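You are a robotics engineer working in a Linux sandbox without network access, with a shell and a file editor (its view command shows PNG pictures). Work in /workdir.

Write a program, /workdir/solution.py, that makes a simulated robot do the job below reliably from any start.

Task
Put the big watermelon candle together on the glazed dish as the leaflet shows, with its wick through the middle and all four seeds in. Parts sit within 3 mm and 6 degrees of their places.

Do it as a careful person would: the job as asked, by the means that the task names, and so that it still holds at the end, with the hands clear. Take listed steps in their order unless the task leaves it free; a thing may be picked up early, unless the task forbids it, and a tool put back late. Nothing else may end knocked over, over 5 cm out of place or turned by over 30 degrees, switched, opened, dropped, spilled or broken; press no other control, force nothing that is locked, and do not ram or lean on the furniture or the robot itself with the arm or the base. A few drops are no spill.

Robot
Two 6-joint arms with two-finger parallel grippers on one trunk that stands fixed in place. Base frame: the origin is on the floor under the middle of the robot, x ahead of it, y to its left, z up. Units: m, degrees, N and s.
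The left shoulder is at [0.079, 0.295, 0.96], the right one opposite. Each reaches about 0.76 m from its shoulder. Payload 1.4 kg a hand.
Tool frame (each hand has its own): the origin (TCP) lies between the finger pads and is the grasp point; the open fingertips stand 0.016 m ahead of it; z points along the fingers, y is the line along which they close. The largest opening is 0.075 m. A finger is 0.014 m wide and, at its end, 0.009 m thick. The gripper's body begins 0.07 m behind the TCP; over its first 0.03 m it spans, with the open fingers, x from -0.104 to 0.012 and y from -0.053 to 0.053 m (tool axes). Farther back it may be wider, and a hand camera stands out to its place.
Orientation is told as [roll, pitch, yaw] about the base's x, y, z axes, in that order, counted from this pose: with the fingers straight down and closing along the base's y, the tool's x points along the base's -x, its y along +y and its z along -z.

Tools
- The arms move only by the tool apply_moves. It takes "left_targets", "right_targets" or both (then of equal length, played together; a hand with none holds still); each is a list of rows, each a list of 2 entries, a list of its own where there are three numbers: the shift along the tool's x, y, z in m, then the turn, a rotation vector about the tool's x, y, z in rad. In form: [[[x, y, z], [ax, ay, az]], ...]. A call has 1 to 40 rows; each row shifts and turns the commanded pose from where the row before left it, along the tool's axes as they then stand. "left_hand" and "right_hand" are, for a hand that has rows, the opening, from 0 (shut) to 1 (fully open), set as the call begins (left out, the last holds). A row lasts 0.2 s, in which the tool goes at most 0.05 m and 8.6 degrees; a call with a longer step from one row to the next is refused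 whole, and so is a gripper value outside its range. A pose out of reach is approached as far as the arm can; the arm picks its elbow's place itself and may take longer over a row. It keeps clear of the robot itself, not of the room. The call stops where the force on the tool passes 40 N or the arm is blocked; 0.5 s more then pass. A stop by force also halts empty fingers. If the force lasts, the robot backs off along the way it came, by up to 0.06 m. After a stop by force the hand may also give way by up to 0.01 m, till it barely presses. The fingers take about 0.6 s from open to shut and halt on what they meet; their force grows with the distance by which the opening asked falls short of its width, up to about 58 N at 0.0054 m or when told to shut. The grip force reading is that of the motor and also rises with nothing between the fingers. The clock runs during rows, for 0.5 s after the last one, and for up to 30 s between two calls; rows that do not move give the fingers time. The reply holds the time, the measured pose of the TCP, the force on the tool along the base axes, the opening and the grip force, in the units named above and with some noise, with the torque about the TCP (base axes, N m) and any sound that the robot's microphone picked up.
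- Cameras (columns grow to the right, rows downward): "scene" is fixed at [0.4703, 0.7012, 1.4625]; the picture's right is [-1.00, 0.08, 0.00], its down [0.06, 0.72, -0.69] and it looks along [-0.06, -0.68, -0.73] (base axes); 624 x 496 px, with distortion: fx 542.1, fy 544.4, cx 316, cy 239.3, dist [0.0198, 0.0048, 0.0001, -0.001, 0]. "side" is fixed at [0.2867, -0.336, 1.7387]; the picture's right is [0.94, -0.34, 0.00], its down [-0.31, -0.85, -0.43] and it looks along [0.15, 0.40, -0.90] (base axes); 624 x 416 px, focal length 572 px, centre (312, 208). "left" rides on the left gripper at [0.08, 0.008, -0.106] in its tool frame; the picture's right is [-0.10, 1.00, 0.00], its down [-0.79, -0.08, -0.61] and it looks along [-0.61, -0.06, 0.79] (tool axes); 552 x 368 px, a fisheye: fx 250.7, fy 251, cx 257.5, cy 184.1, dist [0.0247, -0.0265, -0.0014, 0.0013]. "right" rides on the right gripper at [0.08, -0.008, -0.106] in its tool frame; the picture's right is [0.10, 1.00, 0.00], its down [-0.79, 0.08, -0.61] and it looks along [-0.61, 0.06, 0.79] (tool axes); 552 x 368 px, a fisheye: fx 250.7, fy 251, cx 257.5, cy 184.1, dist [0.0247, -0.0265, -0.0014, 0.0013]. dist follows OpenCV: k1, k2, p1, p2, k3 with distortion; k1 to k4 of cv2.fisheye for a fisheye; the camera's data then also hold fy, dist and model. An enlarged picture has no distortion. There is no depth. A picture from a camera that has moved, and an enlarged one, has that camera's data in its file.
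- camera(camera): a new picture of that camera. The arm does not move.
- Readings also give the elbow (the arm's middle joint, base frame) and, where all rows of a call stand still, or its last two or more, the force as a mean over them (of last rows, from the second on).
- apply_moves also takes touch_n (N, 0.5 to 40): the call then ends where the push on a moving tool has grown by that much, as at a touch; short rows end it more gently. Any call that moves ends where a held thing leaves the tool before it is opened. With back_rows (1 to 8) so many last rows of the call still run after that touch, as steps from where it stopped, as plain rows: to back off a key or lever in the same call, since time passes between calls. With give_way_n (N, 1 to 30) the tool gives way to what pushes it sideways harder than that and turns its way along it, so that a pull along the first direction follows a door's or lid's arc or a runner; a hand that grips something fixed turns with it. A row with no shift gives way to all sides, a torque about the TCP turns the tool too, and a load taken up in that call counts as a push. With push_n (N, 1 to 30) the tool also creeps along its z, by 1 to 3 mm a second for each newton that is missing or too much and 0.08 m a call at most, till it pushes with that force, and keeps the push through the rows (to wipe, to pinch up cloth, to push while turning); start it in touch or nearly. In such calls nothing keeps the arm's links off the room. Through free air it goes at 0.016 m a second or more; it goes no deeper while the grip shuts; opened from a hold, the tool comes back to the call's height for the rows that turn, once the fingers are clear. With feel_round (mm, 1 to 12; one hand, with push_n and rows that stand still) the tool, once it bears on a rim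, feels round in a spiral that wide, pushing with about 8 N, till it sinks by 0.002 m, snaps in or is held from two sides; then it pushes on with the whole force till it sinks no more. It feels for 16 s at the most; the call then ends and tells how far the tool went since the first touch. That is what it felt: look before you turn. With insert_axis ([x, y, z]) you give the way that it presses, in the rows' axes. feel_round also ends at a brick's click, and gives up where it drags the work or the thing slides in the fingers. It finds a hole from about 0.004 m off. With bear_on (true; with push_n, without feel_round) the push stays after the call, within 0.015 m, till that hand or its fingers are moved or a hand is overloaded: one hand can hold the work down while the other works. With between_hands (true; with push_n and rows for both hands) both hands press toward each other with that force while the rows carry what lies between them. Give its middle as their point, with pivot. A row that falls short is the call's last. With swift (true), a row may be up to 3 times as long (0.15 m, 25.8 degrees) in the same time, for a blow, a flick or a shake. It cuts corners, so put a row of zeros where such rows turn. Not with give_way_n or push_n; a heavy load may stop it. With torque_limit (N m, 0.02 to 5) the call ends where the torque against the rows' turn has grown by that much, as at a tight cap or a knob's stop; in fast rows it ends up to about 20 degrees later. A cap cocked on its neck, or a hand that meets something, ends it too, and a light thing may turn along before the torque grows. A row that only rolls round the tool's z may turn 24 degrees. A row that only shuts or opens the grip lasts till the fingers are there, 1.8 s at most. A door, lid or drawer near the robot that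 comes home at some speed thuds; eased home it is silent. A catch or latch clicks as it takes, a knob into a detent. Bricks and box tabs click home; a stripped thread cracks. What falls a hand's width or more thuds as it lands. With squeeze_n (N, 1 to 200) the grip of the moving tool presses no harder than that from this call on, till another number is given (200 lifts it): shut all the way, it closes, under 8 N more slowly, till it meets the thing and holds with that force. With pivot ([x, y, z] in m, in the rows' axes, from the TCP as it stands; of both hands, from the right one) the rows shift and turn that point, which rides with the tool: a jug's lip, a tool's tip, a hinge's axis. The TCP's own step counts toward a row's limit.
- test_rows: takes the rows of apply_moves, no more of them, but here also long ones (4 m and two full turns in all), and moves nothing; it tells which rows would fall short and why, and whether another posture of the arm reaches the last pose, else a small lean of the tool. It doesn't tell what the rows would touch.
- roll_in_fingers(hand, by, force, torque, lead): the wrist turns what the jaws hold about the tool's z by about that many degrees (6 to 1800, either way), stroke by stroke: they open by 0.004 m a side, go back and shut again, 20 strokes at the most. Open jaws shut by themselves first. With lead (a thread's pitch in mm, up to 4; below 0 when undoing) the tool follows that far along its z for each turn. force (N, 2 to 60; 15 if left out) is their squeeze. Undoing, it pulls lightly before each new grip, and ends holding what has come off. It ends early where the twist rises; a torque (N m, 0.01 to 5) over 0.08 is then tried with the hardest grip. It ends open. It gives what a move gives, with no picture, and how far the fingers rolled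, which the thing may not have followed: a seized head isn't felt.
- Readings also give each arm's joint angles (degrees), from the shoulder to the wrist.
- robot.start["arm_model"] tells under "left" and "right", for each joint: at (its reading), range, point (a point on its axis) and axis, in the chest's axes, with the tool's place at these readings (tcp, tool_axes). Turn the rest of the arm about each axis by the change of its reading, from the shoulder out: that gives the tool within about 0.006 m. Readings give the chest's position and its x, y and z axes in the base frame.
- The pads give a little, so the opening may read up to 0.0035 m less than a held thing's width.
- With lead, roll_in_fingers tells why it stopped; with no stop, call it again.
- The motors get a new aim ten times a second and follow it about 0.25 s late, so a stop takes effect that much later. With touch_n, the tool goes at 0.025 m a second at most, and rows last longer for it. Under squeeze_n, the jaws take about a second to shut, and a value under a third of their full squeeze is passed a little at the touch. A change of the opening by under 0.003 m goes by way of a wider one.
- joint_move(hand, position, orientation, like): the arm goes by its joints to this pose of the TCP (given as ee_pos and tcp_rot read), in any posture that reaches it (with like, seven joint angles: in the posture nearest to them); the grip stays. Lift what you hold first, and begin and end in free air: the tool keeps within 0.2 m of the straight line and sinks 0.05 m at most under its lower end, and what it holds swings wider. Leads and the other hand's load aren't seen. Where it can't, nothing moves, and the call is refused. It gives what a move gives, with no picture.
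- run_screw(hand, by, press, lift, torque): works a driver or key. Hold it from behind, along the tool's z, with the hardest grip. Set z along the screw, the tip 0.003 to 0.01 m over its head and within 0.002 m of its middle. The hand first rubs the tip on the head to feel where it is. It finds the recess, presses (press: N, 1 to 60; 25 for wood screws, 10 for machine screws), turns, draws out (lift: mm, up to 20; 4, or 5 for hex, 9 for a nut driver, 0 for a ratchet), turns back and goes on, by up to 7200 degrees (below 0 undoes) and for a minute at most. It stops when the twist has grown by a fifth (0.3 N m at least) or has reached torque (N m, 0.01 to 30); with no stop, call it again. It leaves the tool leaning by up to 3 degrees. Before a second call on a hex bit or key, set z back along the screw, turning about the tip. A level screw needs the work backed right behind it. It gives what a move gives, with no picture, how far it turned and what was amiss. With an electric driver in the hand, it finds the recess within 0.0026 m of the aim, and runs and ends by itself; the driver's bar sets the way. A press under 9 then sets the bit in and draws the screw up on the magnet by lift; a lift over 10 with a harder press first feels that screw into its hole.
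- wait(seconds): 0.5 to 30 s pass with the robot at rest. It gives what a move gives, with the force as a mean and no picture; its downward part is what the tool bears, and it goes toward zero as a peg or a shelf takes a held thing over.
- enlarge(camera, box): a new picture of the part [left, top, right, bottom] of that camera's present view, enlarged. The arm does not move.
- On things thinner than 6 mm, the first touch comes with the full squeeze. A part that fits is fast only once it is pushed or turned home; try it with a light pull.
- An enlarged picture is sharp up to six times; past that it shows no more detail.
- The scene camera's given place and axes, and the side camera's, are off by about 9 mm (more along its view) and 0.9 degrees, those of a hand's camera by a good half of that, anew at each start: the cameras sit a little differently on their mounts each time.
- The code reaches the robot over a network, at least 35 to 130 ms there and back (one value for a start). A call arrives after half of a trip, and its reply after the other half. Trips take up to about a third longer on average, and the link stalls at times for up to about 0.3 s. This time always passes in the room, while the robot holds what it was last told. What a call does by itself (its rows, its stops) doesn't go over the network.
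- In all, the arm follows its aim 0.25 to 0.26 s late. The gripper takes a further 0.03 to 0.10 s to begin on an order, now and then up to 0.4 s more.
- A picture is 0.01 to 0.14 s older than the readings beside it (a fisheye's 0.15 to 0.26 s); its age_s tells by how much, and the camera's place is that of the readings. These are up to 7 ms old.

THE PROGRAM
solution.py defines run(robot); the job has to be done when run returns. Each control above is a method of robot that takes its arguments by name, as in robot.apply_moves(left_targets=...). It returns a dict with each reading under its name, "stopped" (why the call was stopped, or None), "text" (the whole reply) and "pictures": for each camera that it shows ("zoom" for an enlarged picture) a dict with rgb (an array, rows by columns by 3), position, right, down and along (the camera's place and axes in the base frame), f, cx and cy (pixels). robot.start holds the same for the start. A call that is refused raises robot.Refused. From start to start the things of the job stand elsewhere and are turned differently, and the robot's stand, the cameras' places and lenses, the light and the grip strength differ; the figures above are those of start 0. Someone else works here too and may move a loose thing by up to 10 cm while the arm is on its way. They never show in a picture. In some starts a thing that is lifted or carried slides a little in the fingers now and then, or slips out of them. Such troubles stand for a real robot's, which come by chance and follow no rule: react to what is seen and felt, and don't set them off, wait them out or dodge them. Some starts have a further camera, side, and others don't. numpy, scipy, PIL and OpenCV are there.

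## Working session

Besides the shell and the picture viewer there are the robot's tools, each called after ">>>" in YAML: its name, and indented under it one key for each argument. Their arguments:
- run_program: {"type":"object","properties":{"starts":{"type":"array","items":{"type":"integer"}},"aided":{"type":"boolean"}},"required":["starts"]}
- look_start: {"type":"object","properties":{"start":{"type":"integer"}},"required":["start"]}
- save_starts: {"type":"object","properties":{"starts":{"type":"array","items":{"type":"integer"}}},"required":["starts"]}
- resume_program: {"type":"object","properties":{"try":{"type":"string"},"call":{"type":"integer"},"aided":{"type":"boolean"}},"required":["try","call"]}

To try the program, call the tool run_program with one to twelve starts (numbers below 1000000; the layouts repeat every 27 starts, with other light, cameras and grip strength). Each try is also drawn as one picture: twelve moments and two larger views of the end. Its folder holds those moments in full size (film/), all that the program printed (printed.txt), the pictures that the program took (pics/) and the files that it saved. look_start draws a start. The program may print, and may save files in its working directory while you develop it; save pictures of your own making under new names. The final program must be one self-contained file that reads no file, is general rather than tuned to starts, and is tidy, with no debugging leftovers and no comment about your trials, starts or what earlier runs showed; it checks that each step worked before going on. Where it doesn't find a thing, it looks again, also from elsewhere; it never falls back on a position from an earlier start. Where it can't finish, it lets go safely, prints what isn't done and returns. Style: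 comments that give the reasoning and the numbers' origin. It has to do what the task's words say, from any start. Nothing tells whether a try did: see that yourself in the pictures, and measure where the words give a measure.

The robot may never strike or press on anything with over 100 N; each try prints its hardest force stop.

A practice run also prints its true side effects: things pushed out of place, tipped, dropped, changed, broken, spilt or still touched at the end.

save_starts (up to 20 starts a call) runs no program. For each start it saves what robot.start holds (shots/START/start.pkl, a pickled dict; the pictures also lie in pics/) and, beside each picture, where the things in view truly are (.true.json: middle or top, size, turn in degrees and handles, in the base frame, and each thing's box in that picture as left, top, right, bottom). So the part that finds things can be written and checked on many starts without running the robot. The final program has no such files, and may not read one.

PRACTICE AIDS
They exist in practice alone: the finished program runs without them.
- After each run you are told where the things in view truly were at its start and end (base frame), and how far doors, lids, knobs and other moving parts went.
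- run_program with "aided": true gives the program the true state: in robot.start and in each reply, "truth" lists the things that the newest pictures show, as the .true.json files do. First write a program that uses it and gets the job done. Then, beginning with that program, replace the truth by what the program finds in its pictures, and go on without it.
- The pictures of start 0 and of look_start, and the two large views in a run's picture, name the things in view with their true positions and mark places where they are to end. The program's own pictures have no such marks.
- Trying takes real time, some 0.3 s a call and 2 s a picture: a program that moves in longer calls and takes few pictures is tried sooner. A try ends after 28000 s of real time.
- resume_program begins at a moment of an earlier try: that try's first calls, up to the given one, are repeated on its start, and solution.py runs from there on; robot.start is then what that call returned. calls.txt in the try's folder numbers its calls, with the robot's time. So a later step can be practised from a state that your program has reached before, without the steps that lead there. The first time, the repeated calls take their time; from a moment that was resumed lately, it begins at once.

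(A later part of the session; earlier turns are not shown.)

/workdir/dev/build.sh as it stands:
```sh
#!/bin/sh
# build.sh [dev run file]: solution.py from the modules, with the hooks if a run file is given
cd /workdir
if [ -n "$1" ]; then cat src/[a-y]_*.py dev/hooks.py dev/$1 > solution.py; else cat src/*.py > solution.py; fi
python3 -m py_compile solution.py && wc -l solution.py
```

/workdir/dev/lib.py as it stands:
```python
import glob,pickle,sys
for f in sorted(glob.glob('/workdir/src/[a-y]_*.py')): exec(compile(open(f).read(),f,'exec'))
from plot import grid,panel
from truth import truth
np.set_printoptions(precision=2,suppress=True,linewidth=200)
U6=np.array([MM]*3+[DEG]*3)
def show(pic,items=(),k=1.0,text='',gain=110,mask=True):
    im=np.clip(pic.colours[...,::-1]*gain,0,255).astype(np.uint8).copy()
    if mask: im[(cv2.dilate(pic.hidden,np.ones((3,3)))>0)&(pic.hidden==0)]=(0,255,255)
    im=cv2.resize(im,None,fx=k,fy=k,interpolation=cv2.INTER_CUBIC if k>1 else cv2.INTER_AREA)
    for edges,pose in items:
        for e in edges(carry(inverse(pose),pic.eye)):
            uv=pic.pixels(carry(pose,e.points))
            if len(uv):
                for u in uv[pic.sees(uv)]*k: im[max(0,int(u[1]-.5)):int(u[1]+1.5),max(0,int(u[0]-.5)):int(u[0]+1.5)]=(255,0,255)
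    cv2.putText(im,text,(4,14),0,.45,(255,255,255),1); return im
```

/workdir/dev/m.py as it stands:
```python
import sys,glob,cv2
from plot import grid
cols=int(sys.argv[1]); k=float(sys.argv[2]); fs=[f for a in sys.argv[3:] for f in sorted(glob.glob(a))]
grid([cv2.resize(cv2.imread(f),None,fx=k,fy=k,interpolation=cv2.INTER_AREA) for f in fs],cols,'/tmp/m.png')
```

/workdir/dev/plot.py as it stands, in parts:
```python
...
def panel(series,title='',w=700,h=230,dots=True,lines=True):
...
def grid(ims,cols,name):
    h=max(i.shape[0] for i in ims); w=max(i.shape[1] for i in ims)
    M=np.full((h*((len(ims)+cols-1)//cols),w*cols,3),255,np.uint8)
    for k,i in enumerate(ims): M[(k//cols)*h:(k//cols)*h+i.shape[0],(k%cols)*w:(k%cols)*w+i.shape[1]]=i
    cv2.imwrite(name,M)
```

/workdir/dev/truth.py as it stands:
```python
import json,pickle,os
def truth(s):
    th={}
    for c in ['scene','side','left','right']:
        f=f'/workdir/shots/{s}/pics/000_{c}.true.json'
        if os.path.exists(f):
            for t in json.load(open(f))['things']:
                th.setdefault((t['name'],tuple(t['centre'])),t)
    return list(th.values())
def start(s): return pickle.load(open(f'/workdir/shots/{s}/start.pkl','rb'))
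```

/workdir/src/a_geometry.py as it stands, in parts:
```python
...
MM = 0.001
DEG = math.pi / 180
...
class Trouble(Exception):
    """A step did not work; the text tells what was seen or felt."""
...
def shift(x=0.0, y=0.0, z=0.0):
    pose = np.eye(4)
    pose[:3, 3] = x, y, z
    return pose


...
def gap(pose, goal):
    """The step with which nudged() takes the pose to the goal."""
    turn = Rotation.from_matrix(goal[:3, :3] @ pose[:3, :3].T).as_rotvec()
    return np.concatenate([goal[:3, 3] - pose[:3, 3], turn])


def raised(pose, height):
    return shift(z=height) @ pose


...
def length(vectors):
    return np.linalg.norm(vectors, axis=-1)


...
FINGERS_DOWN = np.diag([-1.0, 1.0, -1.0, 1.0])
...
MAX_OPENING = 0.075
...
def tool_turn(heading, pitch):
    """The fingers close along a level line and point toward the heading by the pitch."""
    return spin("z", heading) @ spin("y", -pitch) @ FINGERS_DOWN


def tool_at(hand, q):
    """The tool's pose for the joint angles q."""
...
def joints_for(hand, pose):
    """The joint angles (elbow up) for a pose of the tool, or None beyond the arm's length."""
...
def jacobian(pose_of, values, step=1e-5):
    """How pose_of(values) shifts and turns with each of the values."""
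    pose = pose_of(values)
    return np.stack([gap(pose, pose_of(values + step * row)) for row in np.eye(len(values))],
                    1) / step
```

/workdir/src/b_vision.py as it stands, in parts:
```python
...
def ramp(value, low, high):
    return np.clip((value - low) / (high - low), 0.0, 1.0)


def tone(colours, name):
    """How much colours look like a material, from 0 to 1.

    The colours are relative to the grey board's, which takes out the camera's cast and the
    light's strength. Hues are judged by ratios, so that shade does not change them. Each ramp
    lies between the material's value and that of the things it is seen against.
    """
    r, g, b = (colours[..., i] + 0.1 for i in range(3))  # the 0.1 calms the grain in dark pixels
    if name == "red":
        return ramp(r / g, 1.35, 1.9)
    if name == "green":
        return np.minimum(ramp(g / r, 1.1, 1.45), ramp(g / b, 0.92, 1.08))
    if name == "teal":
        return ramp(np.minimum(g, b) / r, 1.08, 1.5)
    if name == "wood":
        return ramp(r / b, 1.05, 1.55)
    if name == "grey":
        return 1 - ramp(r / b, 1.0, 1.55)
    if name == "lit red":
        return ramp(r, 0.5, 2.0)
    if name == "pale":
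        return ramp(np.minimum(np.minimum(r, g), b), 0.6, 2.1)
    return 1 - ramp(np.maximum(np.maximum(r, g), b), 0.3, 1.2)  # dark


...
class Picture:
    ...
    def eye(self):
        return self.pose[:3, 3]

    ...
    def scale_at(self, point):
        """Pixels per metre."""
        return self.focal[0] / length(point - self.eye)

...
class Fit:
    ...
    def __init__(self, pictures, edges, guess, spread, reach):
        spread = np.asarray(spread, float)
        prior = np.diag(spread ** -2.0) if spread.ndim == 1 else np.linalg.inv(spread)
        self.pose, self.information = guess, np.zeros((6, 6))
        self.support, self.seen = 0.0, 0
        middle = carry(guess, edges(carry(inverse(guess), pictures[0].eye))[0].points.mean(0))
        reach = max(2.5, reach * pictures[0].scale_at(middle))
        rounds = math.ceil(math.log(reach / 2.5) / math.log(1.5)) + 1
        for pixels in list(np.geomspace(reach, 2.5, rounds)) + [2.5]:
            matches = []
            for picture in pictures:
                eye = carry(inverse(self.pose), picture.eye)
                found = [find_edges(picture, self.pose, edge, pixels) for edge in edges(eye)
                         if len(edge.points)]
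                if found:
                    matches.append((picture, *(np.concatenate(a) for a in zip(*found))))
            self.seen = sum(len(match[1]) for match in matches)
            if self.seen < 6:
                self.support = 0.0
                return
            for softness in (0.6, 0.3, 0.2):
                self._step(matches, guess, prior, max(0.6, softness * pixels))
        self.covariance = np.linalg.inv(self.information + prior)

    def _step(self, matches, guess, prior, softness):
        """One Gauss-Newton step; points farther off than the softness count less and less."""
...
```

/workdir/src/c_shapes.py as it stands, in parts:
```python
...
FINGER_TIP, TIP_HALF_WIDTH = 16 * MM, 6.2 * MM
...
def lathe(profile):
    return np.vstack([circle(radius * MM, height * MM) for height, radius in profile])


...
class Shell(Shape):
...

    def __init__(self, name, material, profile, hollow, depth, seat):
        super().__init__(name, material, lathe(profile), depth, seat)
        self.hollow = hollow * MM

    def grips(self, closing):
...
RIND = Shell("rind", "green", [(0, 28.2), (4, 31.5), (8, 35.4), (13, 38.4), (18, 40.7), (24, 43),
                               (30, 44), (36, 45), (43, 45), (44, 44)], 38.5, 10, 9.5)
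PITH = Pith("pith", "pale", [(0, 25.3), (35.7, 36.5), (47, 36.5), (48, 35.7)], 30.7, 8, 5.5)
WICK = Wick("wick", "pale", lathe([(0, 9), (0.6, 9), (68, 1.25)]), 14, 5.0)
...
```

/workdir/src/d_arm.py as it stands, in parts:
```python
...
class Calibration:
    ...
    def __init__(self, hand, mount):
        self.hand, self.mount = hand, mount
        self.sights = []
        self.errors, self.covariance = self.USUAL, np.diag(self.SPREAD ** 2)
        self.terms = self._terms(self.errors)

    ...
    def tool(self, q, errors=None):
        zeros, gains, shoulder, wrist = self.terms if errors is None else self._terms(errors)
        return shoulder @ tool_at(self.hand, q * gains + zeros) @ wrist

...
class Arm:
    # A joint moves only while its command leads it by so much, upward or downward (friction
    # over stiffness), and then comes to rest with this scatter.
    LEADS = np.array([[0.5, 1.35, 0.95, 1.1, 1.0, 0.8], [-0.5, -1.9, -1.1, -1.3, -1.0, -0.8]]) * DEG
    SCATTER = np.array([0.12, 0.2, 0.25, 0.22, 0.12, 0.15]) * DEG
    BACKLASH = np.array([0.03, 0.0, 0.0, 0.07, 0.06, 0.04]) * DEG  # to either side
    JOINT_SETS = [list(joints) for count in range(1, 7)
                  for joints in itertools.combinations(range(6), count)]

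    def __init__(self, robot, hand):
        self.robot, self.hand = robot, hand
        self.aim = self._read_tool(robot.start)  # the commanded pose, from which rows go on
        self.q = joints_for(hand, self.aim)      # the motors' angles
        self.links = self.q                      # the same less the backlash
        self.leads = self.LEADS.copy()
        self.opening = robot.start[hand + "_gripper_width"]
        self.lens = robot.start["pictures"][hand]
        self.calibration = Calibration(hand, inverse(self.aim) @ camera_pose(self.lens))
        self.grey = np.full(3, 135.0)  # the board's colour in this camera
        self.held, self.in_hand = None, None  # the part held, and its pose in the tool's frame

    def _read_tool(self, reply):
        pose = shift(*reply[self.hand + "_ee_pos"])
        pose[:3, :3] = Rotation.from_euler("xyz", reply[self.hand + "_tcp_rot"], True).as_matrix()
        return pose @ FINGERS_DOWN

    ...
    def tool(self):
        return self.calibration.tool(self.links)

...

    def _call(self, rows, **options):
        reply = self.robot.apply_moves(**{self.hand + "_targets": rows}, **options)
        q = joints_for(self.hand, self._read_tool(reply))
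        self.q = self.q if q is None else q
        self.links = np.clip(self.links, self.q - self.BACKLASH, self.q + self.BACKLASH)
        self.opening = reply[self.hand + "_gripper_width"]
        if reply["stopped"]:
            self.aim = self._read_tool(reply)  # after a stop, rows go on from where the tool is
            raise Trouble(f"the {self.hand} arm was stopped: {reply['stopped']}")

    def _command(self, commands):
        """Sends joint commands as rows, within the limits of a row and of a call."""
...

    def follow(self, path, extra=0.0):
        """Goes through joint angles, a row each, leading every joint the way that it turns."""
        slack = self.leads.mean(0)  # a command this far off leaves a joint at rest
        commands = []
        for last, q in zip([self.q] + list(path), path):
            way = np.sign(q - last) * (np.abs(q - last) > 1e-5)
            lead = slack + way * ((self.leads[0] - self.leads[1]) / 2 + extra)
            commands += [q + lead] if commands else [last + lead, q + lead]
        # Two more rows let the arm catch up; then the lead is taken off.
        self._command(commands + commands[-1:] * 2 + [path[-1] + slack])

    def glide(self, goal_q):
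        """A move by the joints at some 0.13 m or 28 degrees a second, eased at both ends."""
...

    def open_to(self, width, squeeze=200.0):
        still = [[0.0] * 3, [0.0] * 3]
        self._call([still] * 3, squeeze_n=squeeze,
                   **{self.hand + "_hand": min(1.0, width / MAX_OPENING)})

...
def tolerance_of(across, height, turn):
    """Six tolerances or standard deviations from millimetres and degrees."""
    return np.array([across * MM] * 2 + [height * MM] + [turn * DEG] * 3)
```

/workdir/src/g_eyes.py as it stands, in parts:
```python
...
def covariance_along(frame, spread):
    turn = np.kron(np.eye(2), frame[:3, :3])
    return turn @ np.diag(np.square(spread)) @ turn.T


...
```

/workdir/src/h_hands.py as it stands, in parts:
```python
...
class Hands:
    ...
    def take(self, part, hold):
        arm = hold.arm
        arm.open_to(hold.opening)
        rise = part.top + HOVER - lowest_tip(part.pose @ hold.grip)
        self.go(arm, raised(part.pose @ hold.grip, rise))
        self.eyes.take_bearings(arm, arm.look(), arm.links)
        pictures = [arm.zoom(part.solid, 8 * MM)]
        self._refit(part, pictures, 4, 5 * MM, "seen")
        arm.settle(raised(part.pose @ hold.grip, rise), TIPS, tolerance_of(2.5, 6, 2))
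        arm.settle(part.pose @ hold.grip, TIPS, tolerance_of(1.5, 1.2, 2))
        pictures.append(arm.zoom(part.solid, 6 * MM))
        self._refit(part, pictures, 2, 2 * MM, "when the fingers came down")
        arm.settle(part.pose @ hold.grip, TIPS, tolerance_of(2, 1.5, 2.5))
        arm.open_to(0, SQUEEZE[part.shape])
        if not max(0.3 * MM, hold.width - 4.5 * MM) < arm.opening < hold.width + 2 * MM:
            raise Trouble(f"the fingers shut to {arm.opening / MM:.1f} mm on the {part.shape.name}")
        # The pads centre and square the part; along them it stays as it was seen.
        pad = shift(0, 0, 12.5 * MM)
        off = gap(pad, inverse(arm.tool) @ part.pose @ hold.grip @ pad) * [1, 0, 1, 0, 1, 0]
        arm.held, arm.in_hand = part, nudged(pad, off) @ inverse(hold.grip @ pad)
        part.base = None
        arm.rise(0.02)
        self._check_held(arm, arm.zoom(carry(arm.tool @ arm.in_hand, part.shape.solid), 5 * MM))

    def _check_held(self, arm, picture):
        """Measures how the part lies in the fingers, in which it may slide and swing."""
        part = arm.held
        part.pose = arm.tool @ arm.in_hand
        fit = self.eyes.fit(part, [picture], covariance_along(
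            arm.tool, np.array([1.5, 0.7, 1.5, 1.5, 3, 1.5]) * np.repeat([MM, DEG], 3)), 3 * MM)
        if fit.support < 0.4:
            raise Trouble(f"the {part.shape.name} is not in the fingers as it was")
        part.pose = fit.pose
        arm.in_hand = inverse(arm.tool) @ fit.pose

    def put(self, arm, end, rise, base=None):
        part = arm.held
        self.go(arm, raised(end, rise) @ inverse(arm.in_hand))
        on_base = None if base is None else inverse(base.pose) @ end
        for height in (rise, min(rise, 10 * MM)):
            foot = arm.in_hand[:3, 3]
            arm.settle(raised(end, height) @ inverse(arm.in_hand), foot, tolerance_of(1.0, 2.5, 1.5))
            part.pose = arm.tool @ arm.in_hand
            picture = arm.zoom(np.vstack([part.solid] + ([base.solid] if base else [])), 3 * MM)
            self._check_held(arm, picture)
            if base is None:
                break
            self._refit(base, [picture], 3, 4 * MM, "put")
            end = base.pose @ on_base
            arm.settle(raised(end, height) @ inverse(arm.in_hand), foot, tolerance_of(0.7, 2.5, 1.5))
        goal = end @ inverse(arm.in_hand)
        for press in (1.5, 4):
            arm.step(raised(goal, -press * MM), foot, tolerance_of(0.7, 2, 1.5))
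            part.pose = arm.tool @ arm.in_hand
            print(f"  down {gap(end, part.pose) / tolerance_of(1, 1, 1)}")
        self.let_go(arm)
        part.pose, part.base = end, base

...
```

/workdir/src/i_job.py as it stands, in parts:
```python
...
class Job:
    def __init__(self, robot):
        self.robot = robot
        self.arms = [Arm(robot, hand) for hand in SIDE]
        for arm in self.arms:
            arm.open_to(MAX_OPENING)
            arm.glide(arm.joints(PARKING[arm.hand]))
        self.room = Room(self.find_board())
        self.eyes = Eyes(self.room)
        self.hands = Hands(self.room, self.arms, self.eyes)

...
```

View /tmp/m.png

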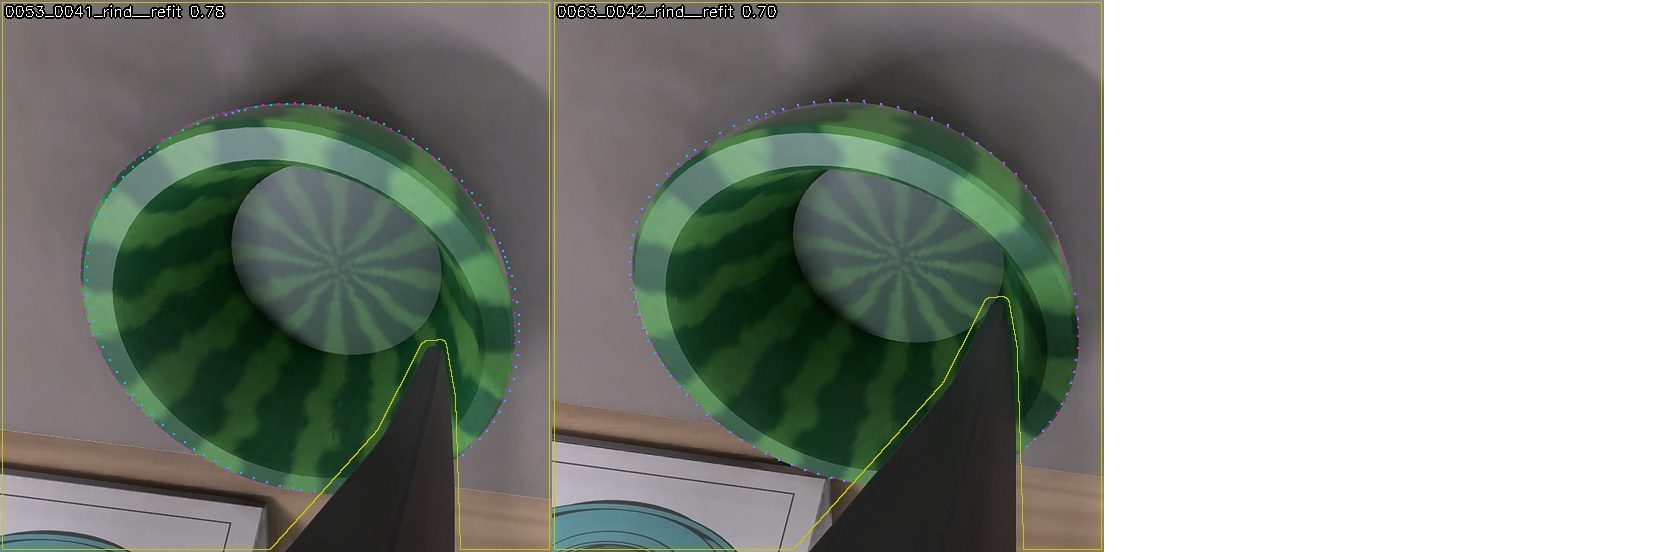

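```bash
cd /workdir && cat > dev/exp9.py <<'E'
@guarded
def run(robot):
    arm = Arm(robot, "left"); rng = np.random.default_rng(1); out = []
    q0 = joints_for("left", shift(.42, .12, .90) @ tool_turn(-10 * DEG, 12 * DEG)); arm.glide(q0)
    L = Arm.LEADS; mid = L.mean(0); half = (L[0] - L[1]) / 2
    for rep in range(26):
        for v in range(8):
            s = np.array([1, 1, -1, -1, 1, 1.]); t = q0 + (rng.uniform(-.5, .5, 6) * DEG if rep >= 10 else 0)
            if v == 7: s = s * [0, 0, 0, 1, 1, 0]; t = np.where(s, t, arm.q)
            back = (2.0 if v in (4, 5) else .8) * DEG; c = lambda d: t + mid + s * (half + d); w = t + mid - s * (half + back)
            edge = c(-back)
            rows = {0: [w, w, edge, c(0), c(0), c(0)], 1: [w, w, c(0), c(0), c(0)], 2: [w, w, edge] + [c(-back * k / 5) for k in (4, 3, 2, 1, 0, 0, 0)], 3: [w, w, edge, c(.4 * DEG)],
                    4: [w, w, edge, c(0), c(0), c(0)], 5: [w, w, edge, c(-back / 2), c(0), c(0)], 6: [w, w, edge] + [c(0)] * 9, 7: [w, w, edge, c(0), c(0), c(0)]}[v]
            arm._command(rows + [t + mid]); out.append((rep, v, (t - q0) / DEG, (arm.q - t) * np.where(s, s, 1) / DEG))
    pickle.dump(out, open("o.pkl", "wb")); np.set_printoptions(precision=2)
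    for v in range(8):
        a = np.array([o[3] for o in out if o[1] == v]); print(v, a.mean(0), a[:10].std(0), a[10:].std(0))
E
dev/build.sh exp9.py
```

```text
1595 solution.py
```

>>> run_program:
  starts: [1]
  aided: true

```text
start 1: the program ran to its end; ended at 453 s after 209 calls; force stops 0; side effects: none; picture: runs/014_start1/film.png
truly, at the start (base frame, m): wax rind shell middle [0.512, 0.333, 0.761], turned 52.0 degrees; wax pith shell middle [0.389, 0.228, 0.763], turned 1.0 degrees; short wick middle [0.447, -0.022, 0.773], turned 68.0 degrees; wax melon heart middle [0.533, 0.001, 0.766], turned 59.0 degrees; wax seed middle [0.47, -0.087, 0.747], turned -99.0 degrees; wax seed middle [0.512, -0.116, 0.747], turned 144.0 degrees; wax seed middle [0.346, -0.166, 0.747], turned 10.0 degrees; wax seed middle [0.307, -0.213, 0.747], turned -77.0 degrees; glazed candle dish middle [0.385, 0.08, 0.749], turned -90.0 degrees; melon board middle [0.435, 0.08, 0.737], turned -90.0 degrees
truly, at the end (base frame, m): wax rind shell middle [0.512, 0.333, 0.761], turned 52.0 degrees; wax pith shell middle [0.389, 0.228, 0.763], turned 1.0 degrees; short wick middle [0.447, -0.022, 0.773], turned 68.0 degrees; wax melon heart middle [0.533, 0.001, 0.766], turned 59.0 degrees; wax seed middle [0.47, -0.087, 0.747], turned -99.0 degrees; wax seed middle [0.512, -0.116, 0.747], turned 144.0 degrees; wax seed middle [0.346, -0.166, 0.747], turned 10.0 degrees; wax seed middle [0.307, -0.213, 0.747], turned -77.0 degrees; glazed candle dish middle [0.385, 0.08, 0.749], turned -90.0 degrees; melon board middle [0.435, 0.08, 0.737], turned -90.0 degrees; melon leaflet middle [0.707, 0.096, 0.863], turned -91.0 degrees
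0 [ 0.07 -0.19 -0.36  0.32 -0.4   0.02] [0.08 0.21 0.25 0.17 0.05 0.1 ] [0.09 0.14 0.22 0.14 0.16 0.1 ]
1 [ 0.07 -0.2  -0.35  0.29 -0.44  0.03] [0.12 0.13 0.19 0.14 0.07 0.14] [0.15 0.23 0.44 0.24 0.11 0.11]
2 [ 0.05 -0.15 -0.22  0.34 -0.4   0.05] [0.1  0.16 0.14 0.2  0.1  0.12] [0.1  0.09 0.1  0.18 0.16 0.1 ]
3 [ 0.11 -0.31 -0.41  0.18 -0.45 -0.02] [0.08 0.18 0.23 0.13 0.05 0.11] [0.13 0.2  0.34 0.25 0.14 0.1 ]
4 [ 0.18 -0.02 -0.24  0.26 -0.44 -0.01] [0.12 0.17 0.27 0.22 0.07 0.18] [0.14 0.21 0.24 0.17 0.13 0.14]
5 [ 0.09 -0.19 -0.48  0.29 -0.54 -0.08] [0.1  0.12 0.27 0.18 0.11 0.19] [0.09 0.15 0.28 0.21 0.16 0.11]
6 [ 0.08 -0.1  -0.26  0.41 -0.43  0.09] [0.09 0.15 0.2  0.17 0.07 0.12] [0.08 0.17 0.23 0.18 0.2  0.13]
7 [ 0.04 -0.01  0.02  0.36 -0.44  0.01] [0.03 0.03 0.06 0.32 0.08 0.04] [0.05 0.04 0.06 0.22 0.16 0.04]
```

```bash
cd /workdir/dev && python3 -c "
from lib import *
o=pickle.load(open('../runs/014_start1/o.pkl','rb'))
V=np.array([x[1] for x in o]);T=np.array([x[2] for x in o]);E=np.array([x[3] for x in o]);ims=[]
for j in range(6):
    k=V<7
    ims.append(panel([(np.arange(len(o))[k],E[k,j]),],f'j{j} vs time',w=800,h=170,lines=True))
    ims.append(panel([(T[k&(V==v),j],E[k&(V==v),j]) for v in range(7)],f'j{j} vs pos',w=500,h=170,lines=False))
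grid(ims,2,'/tmp/m.png')
"
```

```text
(no output)
```

View /tmp/m.png

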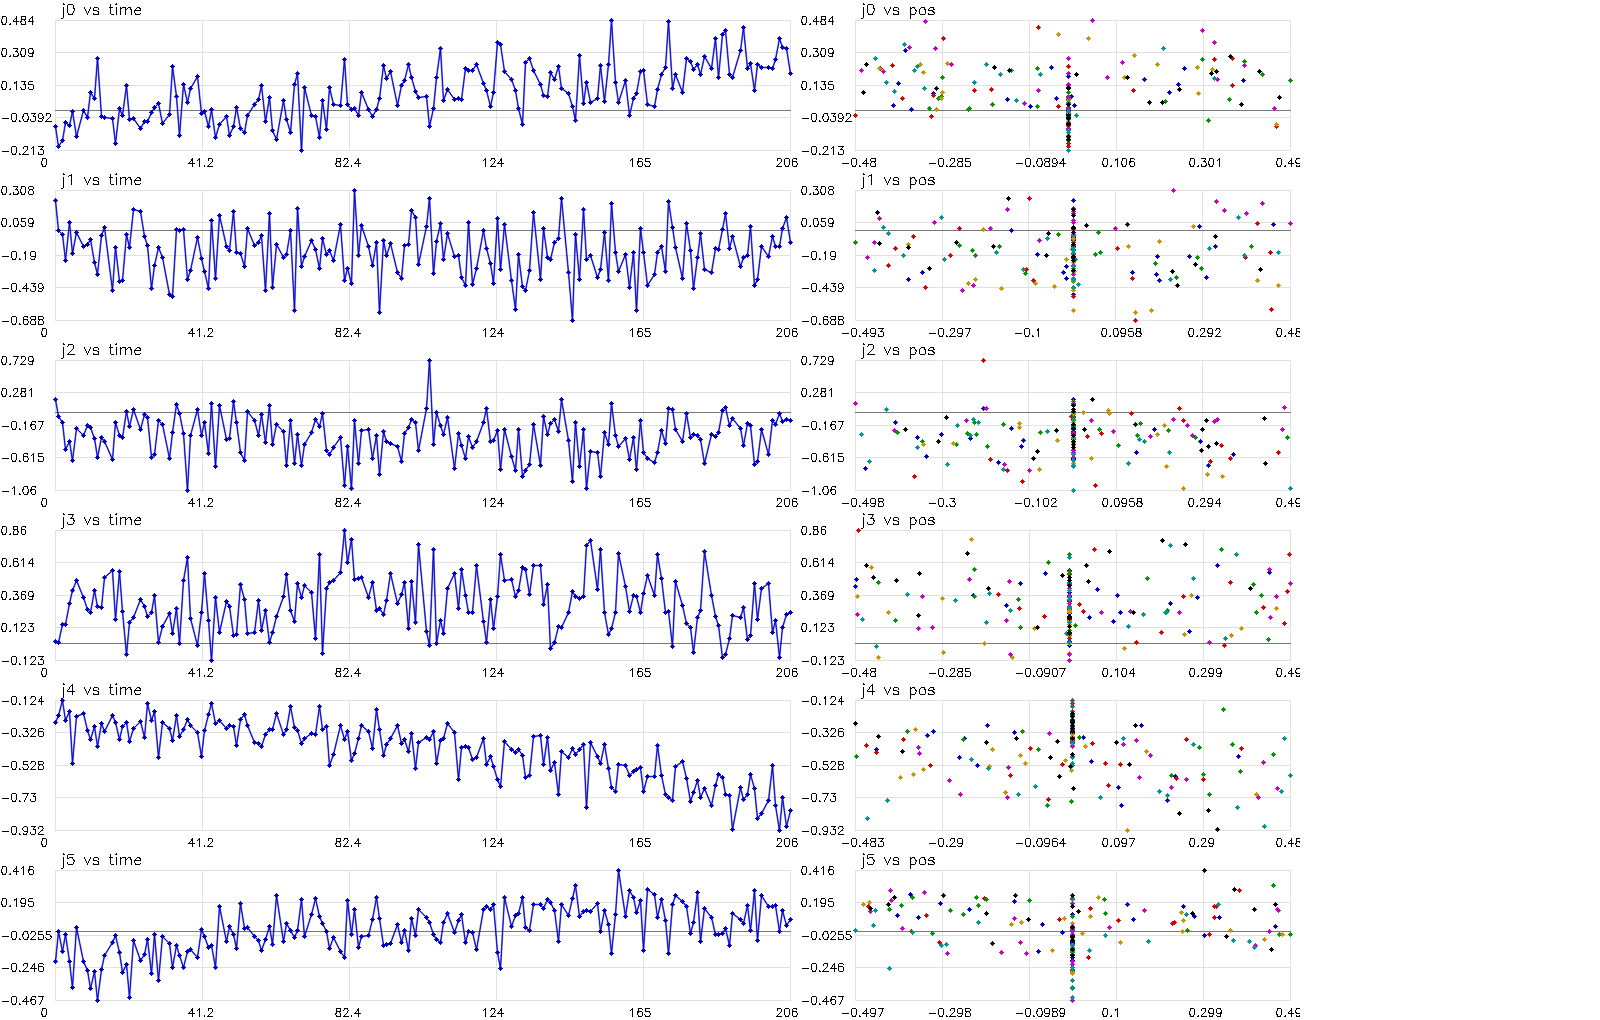

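```bash
cd /workdir/runs/014_start1; sed -n '1,4p' calls.txt | cut -c1-700; python3 -c "
import pickle,numpy as np
o=pickle.load(open('o.pkl','rb'));V=np.array([x[1] for x in o]);E=np.array([x[3] for x in o]);t=np.arange(len(o))/100-1
R=E-np.stack([np.polyval(np.polyfit(t[V<7],E[V<7,j],3),t) for j in range(6)],1)
for v in range(8): print(v,R[V==v].std(0).round(2))
print(np.corrcoef(R[V<7].T).round(1))"
```

```text
1 3.0 s apply_moves
2 5.0 s apply_moves
3 6.8 s apply_moves
4 9.6 s apply_moves
0 [0.07 0.18 0.24 0.16 0.05 0.07]
1 [0.12 0.2  0.37 0.21 0.09 0.11]
2 [0.09 0.12 0.13 0.17 0.09 0.1 ]
3 [0.09 0.19 0.29 0.2  0.08 0.09]
4 [0.13 0.21 0.27 0.19 0.08 0.14]
5 [0.1  0.14 0.28 0.19 0.1  0.12]
6 [0.09 0.17 0.21 0.19 0.08 0.12]
7 [0.07 0.05 0.09 0.25 0.09 0.1 ]
[[ 1.   0.1  0.1 -0.1 -0.3 -0.6]
 [ 0.1  1.   0.7 -0.3  0.  -0. ]
 [ 0.1  0.7  1.  -0.6  0.1  0.1]
 [-0.1 -0.3 -0.6  1.   0.1  0.1]
 [-0.3  0.   0.1  0.1  1.   0.4]
 [-0.6 -0.   0.1  0.1  0.4  1. ]]
```

```bash
cd /workdir/src && python3 - <<'E'
s=open('b_vision.py').read()
s=s.replace('''        reach = max(2.5, reach * pictures[0].scale_at(middle))
        rounds = math.ceil(math.log(reach / 2.5) / math.log(1.5)) + 1
        for pixels in list(np.geomspace(reach, 2.5, rounds)) + [2.5]:
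''','''        scale = pictures[0].scale_at(middle)
        least = max(2.5, 0.55 * MM * scale)  # the models are true to about a quarter of this
        reach = max(least, reach * scale)
        rounds = math.ceil(math.log(reach / least) / math.log(1.5)) + 1
        for pixels in list(np.geomspace(reach, least, rounds)) + [least]:
''').replace('''(0.6, 0.3, 0.2):
                self._step(matches, guess, prior, max(0.6, softness * pixels))''','''(0.6, 0.35, 0.24):
                self._step(matches, guess, prior, softness * pixels)''').replace("ramp(g / r, 1.1, 1.45)","ramp(g / r, 1.04, 1.4)")
open('b_vision.py','w').write(s)

s=open('d_arm.py').read()
a=s.index("    def follow(self"); b=s.index("    def open_to")
s=s[:a]+'''    def _leg(self, start, end, shares):
        """Commands from start to end that lead every joint the way that it turns."""
        way = np.sign(end - start) * (np.abs(end - start) > 1e-5)
        lead = self.leads.mean(0) + way * (self.leads[0] - self.leads[1]) / 2
        return [start + share * (end - start) + lead for share in [0, *shares, 1]]

    def _land(self, commands, start, end, learning):
        """Lets the arm catch up and takes the lead off. The miss tells what the leads now are."""
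        self._command(commands + [commands[-1], end + self.leads.mean(0)])
        for joint in np.flatnonzero(np.abs(end - start) > 0.9 * self.RUN_UP):
            miss = np.clip(end[joint] - self.q[joint], -0.6 * DEG, 0.6 * DEG)
            self.leads[:, joint] += learning * miss * np.roll([1, 0.4], int(end[joint] < start[joint]))
        self.leads = np.clip(self.leads, self.LEADS - 1 * DEG, self.LEADS + 1 * DEG)

    def take_aim(self):
        """Sets the command anew, as the aim kept here drifts from the robot's over many rows."""
        pose = tool_at(self.hand, self.q)
        angles = Rotation.from_matrix((pose @ FINGERS_DOWN)[:3, :3]).as_euler("xyz", True)
        order = {"ee_pos": pose[:3, 3].round(4).tolist(), "tcp_rot": angles.round(1).tolist()}
        try:
            reply = self.robot.joint_move(hand=self.hand, position=order["ee_pos"],
                                          orientation=order["tcp_rot"], like=self.angles)
        except self.robot.Refused:
            return
        self.aim = self._read_tool({f"{self.hand}_{name}": value for name, value in order.items()})
        self._take(reply)

    def glide(self, end):
        """A move by the joints at some 0.13 m or 28 degrees a second, eased at both ends."""
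        start = self.q
        step = gap(tool_at(self.hand, start), tool_at(self.hand, end))
        count = 3 + int(max(length(step[:3]) / 0.026, np.abs(end - start).max() / (5.5 * DEG),
                            length(step[3:]) / (5.5 * DEG)))
        speeds = np.minimum(1.0, np.minimum(0.4 * np.arange(1, count + 1),
                                            0.15 * 2.5 ** np.arange(count)[::-1]))
        self._land(self._leg(start, end, np.cumsum(speeds) / speeds.sum()), start, end, 0.15)

    def joints(self, goal):
        q = self.calibration.joints(goal)
        if q is None:
            raise Trouble(f"the {self.hand} arm does not reach")
        return q

    def miss(self, goal, point, tolerance):
        """How far a point of the tool, and its turn, are off the goal, in tolerances."""
        return length(gap(self.tool @ shift(*point), goal @ shift(*point)) / tolerance)

    def step(self, goal, point, tolerance, free=True):
        """A short, straight move with the joints that promise the least miss.

        Each joint that moves adds its scatter, so those with little to mend are left at rest.
        In free air, a joint with only a little to do first goes back for a run-up.
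        """
        wanted = self.joints(goal) - self.links
        slopes = jacobian(lambda q: self.calibration.tool(q) @ shift(*point), self.links + wanted)
        lifts, slopes = slopes[2], slopes / tolerance[:, None]
        scatter = (self.SCATTER * length(slopes.T)) ** 2
        best, turns = math.inf, None
        for joints in self.JOINT_SETS:
            these = np.linalg.lstsq(slopes[:, joints], slopes @ wanted, rcond=None)[0]
            left = np.sum((slopes[:, joints] @ these - slopes @ wanted) ** 2) + scatter[joints].sum()
            if left < best:
                best, turns = left, np.zeros(6)
                turns[joints] = these
        short = (turns != 0) & (np.abs(turns) < self.RUN_UP) & free
        # A run-up that changes the height starts from above.
        way = np.where(short & (np.abs(lifts) > 0.12), -np.sign(lifts), np.sign(turns))
        end = np.where(turns != 0, self.links + turns + way * self.BACKLASH, self.q)
        start = np.where(short, end - way * self.RUN_UP, self.q)
        commands = self._leg(self.q, start, [1]) if short.any() else []
        if short.any():
            self.links = np.where(short, start, self.links)
        # Joints land best when they slow down to under a degree a second.
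        left, farthest = [0.0], max(np.abs(end - start).max(), 1e-6)
        while left[0] < farthest:
            left.insert(0, left[0] + np.clip(0.35 * left[0], 0.16 * DEG, 1.5 * DEG))
        commands += self._leg(start, end, 1 - np.array(left[1:]) / farthest)
        self._land(commands, start, end, 0.35 if free else 0.0)

    def settle(self, goal, point, tolerance, tries=7):
        """Steps toward the goal till the miss is within the tolerance, eased with each try."""
        for done in range(tries):
            if self.miss(goal, point, tolerance) < 1 + 0.1 * done:
                return True
            self.step(goal, point, tolerance)
        return self.miss(goal, point, tolerance) < 1 + 0.1 * tries

    def rise(self, height):
        """Straight up from among things, so without run-ups."""
        self.step(raised(self.tool, height), (0, 0, FINGER_TIP), tolerance_of(0.7, 4, 2), free=False)

'''+s[b:]
s=s.replace('''    def _call(self, rows, **options):
        reply = self.robot.apply_moves(**{self.hand + "_targets": rows}, **options)
''','''    def _call(self, rows, **options):
        self._take(self.robot.apply_moves(**{self.hand + "_targets": rows}, **options))

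    def _take(self, reply):
        self.angles = reply[self.hand + "_joint angles"]
''').replace('''        self.lens = robot''','''        self.angles = robot.start[hand + "_joint angles"]
        self.lens = robot''').replace("[0.12, 0.2, 0.25, 0.22, 0.12, 0.15]) * DEG","[0.1, 0.14, 0.15, 0.18, 0.1, 0.1]) * DEG\n    RUN_UP = 0.7 * DEG  # over less than this, a joint either sticks or jumps too far")
open('d_arm.py','w').write(s)

s=open('c_shapes.py').read()
s=s.replace('''    def __init__(self, name, material, profile, hollow, depth, seat):
        super().__init__(name, material, lathe(profile), depth, seat)
        self.hollow = hollow * MM
''','''    def __init__(self, name, material, profile, hollow, depth, seat):
        super().__init__(name, material, lathe(profile), depth, seat)
        self.hollow = hollow * MM  # the inner radius where the fingertip bears on the sloping wall
''').replace("38.5, 10, 9.5)","35.8, 7, 9.5)").replace("30.7, 8, 5.5)","28.3, 8, 5.5)")
open('c_shapes.py','w').write(s)
s=open('h_hands.py').read()
s=s.replace('''        arm.open_to(hold.opening)
''','''        arm.take_aim()
        arm.open_to(hold.opening)
''').replace("TIPS, tolerance_of(1.5, 1.2, 2))","TIPS, tolerance_of(2.2, 1.5, 2.5))").replace("TIPS, tolerance_of(2, 1.5, 2.5))","TIPS, tolerance_of(2.7, 1.8, 3))").replace("TIPS, tolerance_of(2.5, 6, 2))","TIPS, tolerance_of(3, 8, 3))")
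s=s.replace("foot, tolerance_of(0.7, 2, 1.5))","foot, tolerance_of(0.7, 2, 1.5), free=False)").replace("foot, tolerance_of(1.0, 2.5, 1.5))","foot, tolerance_of(2.5, 3, 2.5))").replace("foot, tolerance_of(0.7, 2.5, 1.5))","foot, tolerance_of(0.9, 3, 2))")
s=s.replace("hold.width + 2 * MM:","hold.width + 3 * MM:")
a=s.index("        fit = self.eyes.fit(part, [picture], covariance_along("); b=s.index("        if fit.support < 0.4")
s=s[:a]+'''        # It slides along the pads and swings about them, a rim also across them.
        pad = arm.tool @ shift(0, 0, 12.5 * MM)
        spread = covariance_along(pad, [1.5 * MM, 0.5 * MM, 1.5 * MM, 2.5 * DEG, 3 * DEG, 1.5 * DEG])
        lever = np.eye(6)
        lever[:3, 3:] = np.cross(np.eye(3), part.pose[:3, 3] - pad[:3, 3]).T
        fit = self.eyes.fit(part, [picture], lever @ spread @ lever.T, 4 * MM)
'''+s[b:]
open('h_hands.py','w').write(s)
s=open('i_job.py').read()
s=s.replace('''            arm.open_to(MAX_OPENING)
''','''            arm.take_aim()
            arm.open_to(MAX_OPENING)
''')
open('i_job.py','w').write(s)
E
cd ..; dev/build.sh run_aided.py
```

```text
1632 solution.py
```

>>> run_program:
  starts: [1]
  aided: true

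```text
start 1: the program ran to its end; ended at 196 s after 89 calls; force stops 0; side effects: none; picture: runs/015_start1/film.png
truly, at the start (base frame, m): wax rind shell middle [0.512, 0.333, 0.761], turned 52.0 degrees; wax pith shell middle [0.389, 0.228, 0.763], turned 1.0 degrees; short wick middle [0.447, -0.022, 0.773], turned 68.0 degrees; wax melon heart middle [0.533, 0.001, 0.766], turned 59.0 degrees; wax seed middle [0.47, -0.087, 0.747], turned -99.0 degrees; wax seed middle [0.512, -0.116, 0.747], turned 144.0 degrees; wax seed middle [0.346, -0.166, 0.747], turned 10.0 degrees; wax seed middle [0.307, -0.213, 0.747], turned -77.0 degrees; glazed candle dish middle [0.385, 0.08, 0.749], turned -90.0 degrees; melon board middle [0.435, 0.08, 0.737], turned -90.0 degrees
truly, at the end (base frame, m): wax rind shell middle [0.386, 0.078, 0.771], turned 52.0 degrees; wax pith shell middle [0.389, 0.228, 0.763], turned 1.0 degrees; short wick middle [0.447, -0.022, 0.773], turned 68.0 degrees; wax melon heart middle [0.533, 0.001, 0.766], turned 59.0 degrees; wax seed middle [0.47, -0.087, 0.747], turned -99.0 degrees; wax seed middle [0.512, -0.116, 0.747], turned 144.0 degrees; wax seed middle [0.346, -0.166, 0.747], turned 10.0 degrees; wax seed middle [0.307, -0.213, 0.747], turned -77.0 degrees; glazed candle dish middle [0.385, 0.08, 0.749], turned -90.0 degrees; melon board middle [0.435, 0.08, 0.737], turned -90.0 degrees; melon leaflet middle [0.707, 0.096, 0.863], turned -91.0 degrees
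left 9 [ 0.3  0.4  0.7 -0.4 -1.7  1.8 -2.7 -0.5 -5.8]
right 9 [ 0.5  0.3  0.9 -0.1 -1.2  0.8 -0.1 -1.7 -5.7]
frame [-2.9 -3.8  0. ]
rind 49
  down [ 0.6 -1.1  0.2  0.1  0.7 -0.3]
  down [ 0.9 -1.4  0.1  0.   0.9  0.2]
   [([0.386, 0.078, 0.771], 52.0, 0)] [385.1  81.  770.9]
pith 80
EXC Trouble('the pith is not where it was when the fingers came down') at call 89 _refit:1396<take:1411<mount:1563<run:1627<run:1609
```

```bash
cd /workdir/runs/015_start1; cat > /workdir/dev/cl.sh <<'E'
# cl.sh from to : short call log
awk -v a=$1 -v b=$2 '$1>=a && $1<=b' calls.log | sed -E 's/apply_moves _call<(_command<_land<)?//; s/<(mount|run|<module>)[^ ]*//; s/ t=[0-9.]+//; s/, /,/g' | cut -c1-${3:-130}
E
sh /workdir/dev/cl.sh 50 89; tail -12 fits.log | cut -c1-140;  python3 /workdir/dev/m.py 4 .75 'fit_007*.jpg' 'fit_008*.jpg'
```

```text
50 joint_move take_aim<take 
51 open_to<take left n=3 p=[0.2806,0.3855,1.0022] F=[1.5,-0.7,0.4] w=0.0252 g=0.1  
52 glide<_travel<go right n=15 p=[0.2822,-0.3774,1.0029] F=[-0.5,0.8,-0.6] w=0.075 g=0.0  
53 glide<_travel<go left n=18 p=[0.501,0.3723,0.8276] F=[-2.3,0.3,0.3] w=0.0252 g=0.0  
54 glide<_travel<go left n=7 p=[0.5008,0.3729,0.8103] F=[0.2,-0.5,0.1] w=0.0252 g=0.1  
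55 camera look<take 
56 enlarge zoom<take 
57 step<settle<take left n=15 p=[0.5,0.3719,0.7916] F=[0.3,0.1,0.6] w=0.0252 g=0.0  
58 enlarge zoom<take 
59 open_to<take left n=3 p=[0.5004,0.3713,0.7916] F=[-0.2,-0.3,0.6] w=0.0081 g=36.9  
60 step<rise<take left n=13 p=[0.4958,0.3708,0.8011] F=[6.0,0.4,-0.5] w=0.0076 g=34.0  
61 enlarge zoom<take 
62 glide<_travel<go left n=8 p=[0.4941,0.3708,0.8389] F=[2.7,0.2,-1.8] w=0.0073 g=32.7  
63 glide<_travel<go left n=17 p=[0.3739,0.1214,0.8434] F=[0.9,-0.7,-1.5] w=0.0073 g=32.5  
64 glide<_travel<go left n=7 p=[0.3734,0.1206,0.8178] F=[0.6,-0.5,-1.3] w=0.0073 g=32.4  
65 step<settle<put left n=12 p=[0.3759,0.1176,0.8179] F=[-0.5,-0.2,-0.5] w=0.0073 g=32.5  
66 enlarge zoom<put 
67 step<settle<put left n=15 p=[0.3772,0.1205,0.8202] F=[-0.8,-0.5,-0.8] w=0.0073 g=33.5  
68 step<settle<put left n=12 p=[0.3769,0.1192,0.8208] F=[-0.2,0.1,-1.0] w=0.0073 g=32.9  
69 step<settle<put left n=12 p=[0.3768,0.1196,0.8207] F=[-0.4,0.3,-1.7] w=0.0073 g=32.4  
70 step<settle<put left n=16 p=[0.373,0.1196,0.8079] F=[1.9,0.2,-1.5] w=0.0073 g=32.5  
71 step<settle<put left n=12 p=[0.3751,0.1206,0.8105] F=[-1.4,0.2,-0.2] w=0.0073 g=32.0  
72 enlarge zoom<put 
73 step<settle<put left n=12 p=[0.3752,0.1206,0.8105] F=[-0.5,0.6,-1.3] w=0.0073 g=32.5  
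74 step<settle<put left n=12 p=[0.375,0.1202,0.8107] F=[0.3,-0.8,-1.5] w=0.0073 g=32.6  
75 step<put left n=12 p=[0.3749,0.1181,0.8017] F=[0.4,0.0,0.0] w=0.0073 g=32.9  
76 step<put left n=8 p=[0.3749,0.118,0.8015] F=[-1.0,0.7,-0.1] w=0.0073 g=32.3  
77 open_to<let_go<put left n=3 p=[0.375,0.1179,0.8016] F=[-0.4,1.8,0.3] w=0.0161 g=0.0  
78 step<rise<let_go left n=14 p=[0.3744,0.119,0.8195] F=[0.8,-1.1,-0.1] w=0.0161 g=0.0  
79 step<rise left n=13 p=[0.3728,0.1194,0.8343] F=[0.5,-0.3,-0.2] w=0.0161 g=0.0  
80 enlarge zoom 
81 joint_move take_aim<take 
82 open_to<take left n=3 p=[0.3727,0.1194,0.8342] F=[0.6,0.1,0.0] w=0.0246 g=0.2  
83 glide<_travel<go left n=13 p=[0.3883,0.2581,0.8287] F=[-0.7,0.5,-0.8] w=0.0246 g=0.0  
84 glide<_travel<go left n=7 p=[0.3887,0.259,0.8143] F=[0.2,0.1,-0.7] w=0.0246 g=0.1  
85 camera look<take 
86 enlarge zoom<take 
87 step<settle<take left n=18 p=[0.3855,0.2586,0.8136] F=[-0.4,0.1,-0.5] w=0.0246 g=0.0  
88 step<settle<take left n=17 p=[0.3868,0.2577,0.793] F=[1.7,0.1,-0.9] w=0.0246 g=0.0  
89 enlarge zoom<take 
0055_0040__take_bearings take sup 0.97 n 63 moved [ 0.2 -0.   0.2 -0.  -0.   0. ] at [422.6 357.1 913.8]
0056_0041_rind__refit take sup 0.91 n 88 moved [ 0.2 -0.7  0.5  0.1 -0.1  1.6] at [509.3 328.5 739.5]
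0058_0042_rind__refit take sup 0.89 n 173 moved [-0.1 -0.   0.2 -0.2  0.   0.8] at [509.2 328.4 739.6]
0061_0043_rind__check_held take sup 0.91 n 77 moved [-1.   5.7 -5.2  7.   2.1 -0.4] at [503.  332.8 743.9]
0066_0044_rind__check_held put sup 0.91 n 80 moved [-0.7  2.6 -3.8  4.1  1.2 -0.4] at [382.7  78.9 761.9]
0066_0045_dish__refit put sup 1.00 n 56 moved [ 0.5  0.9  0.4  0.  -0.1  0.4] at [382.6  77.1 739.4]
0072_0046_rind__check_held put sup 0.90 n 80 moved [-0.1  0.2 -0.1  0.3  0.2 -0. ] at [382.8  78.1 757.8]
0072_0047_dish__refit put sup 1.00 n 54 moved [-0.4  0.1 -0.  -0.1  0.   0.5] at [382.2  77.2 739.4]
0080_0048_rind_run run sup 0.89 n 91 moved [ 1.9 -1.5 -0.3  0.1 -0.1  1.5] at [384.1  75.7 748.6]
0085_0049__take_bearings take sup 0.98 n 165 moved [ 0.2 -1.3  0.2  0.   0.1 -0. ] at [309.2 263.2 917.9]
0086_0050_pith__refit take sup 0.79 n 146 moved [-0.6 -0.5 -0.4  0.4  1.2  5.4] at [385.5 223.7 738.6]
0089_0051_pith__refit take sup 0.45 n 286 moved [ 0.4  0.2 -0.1 -0.1 -0.2  1.4] at [385.9 223.9 738.4]
```

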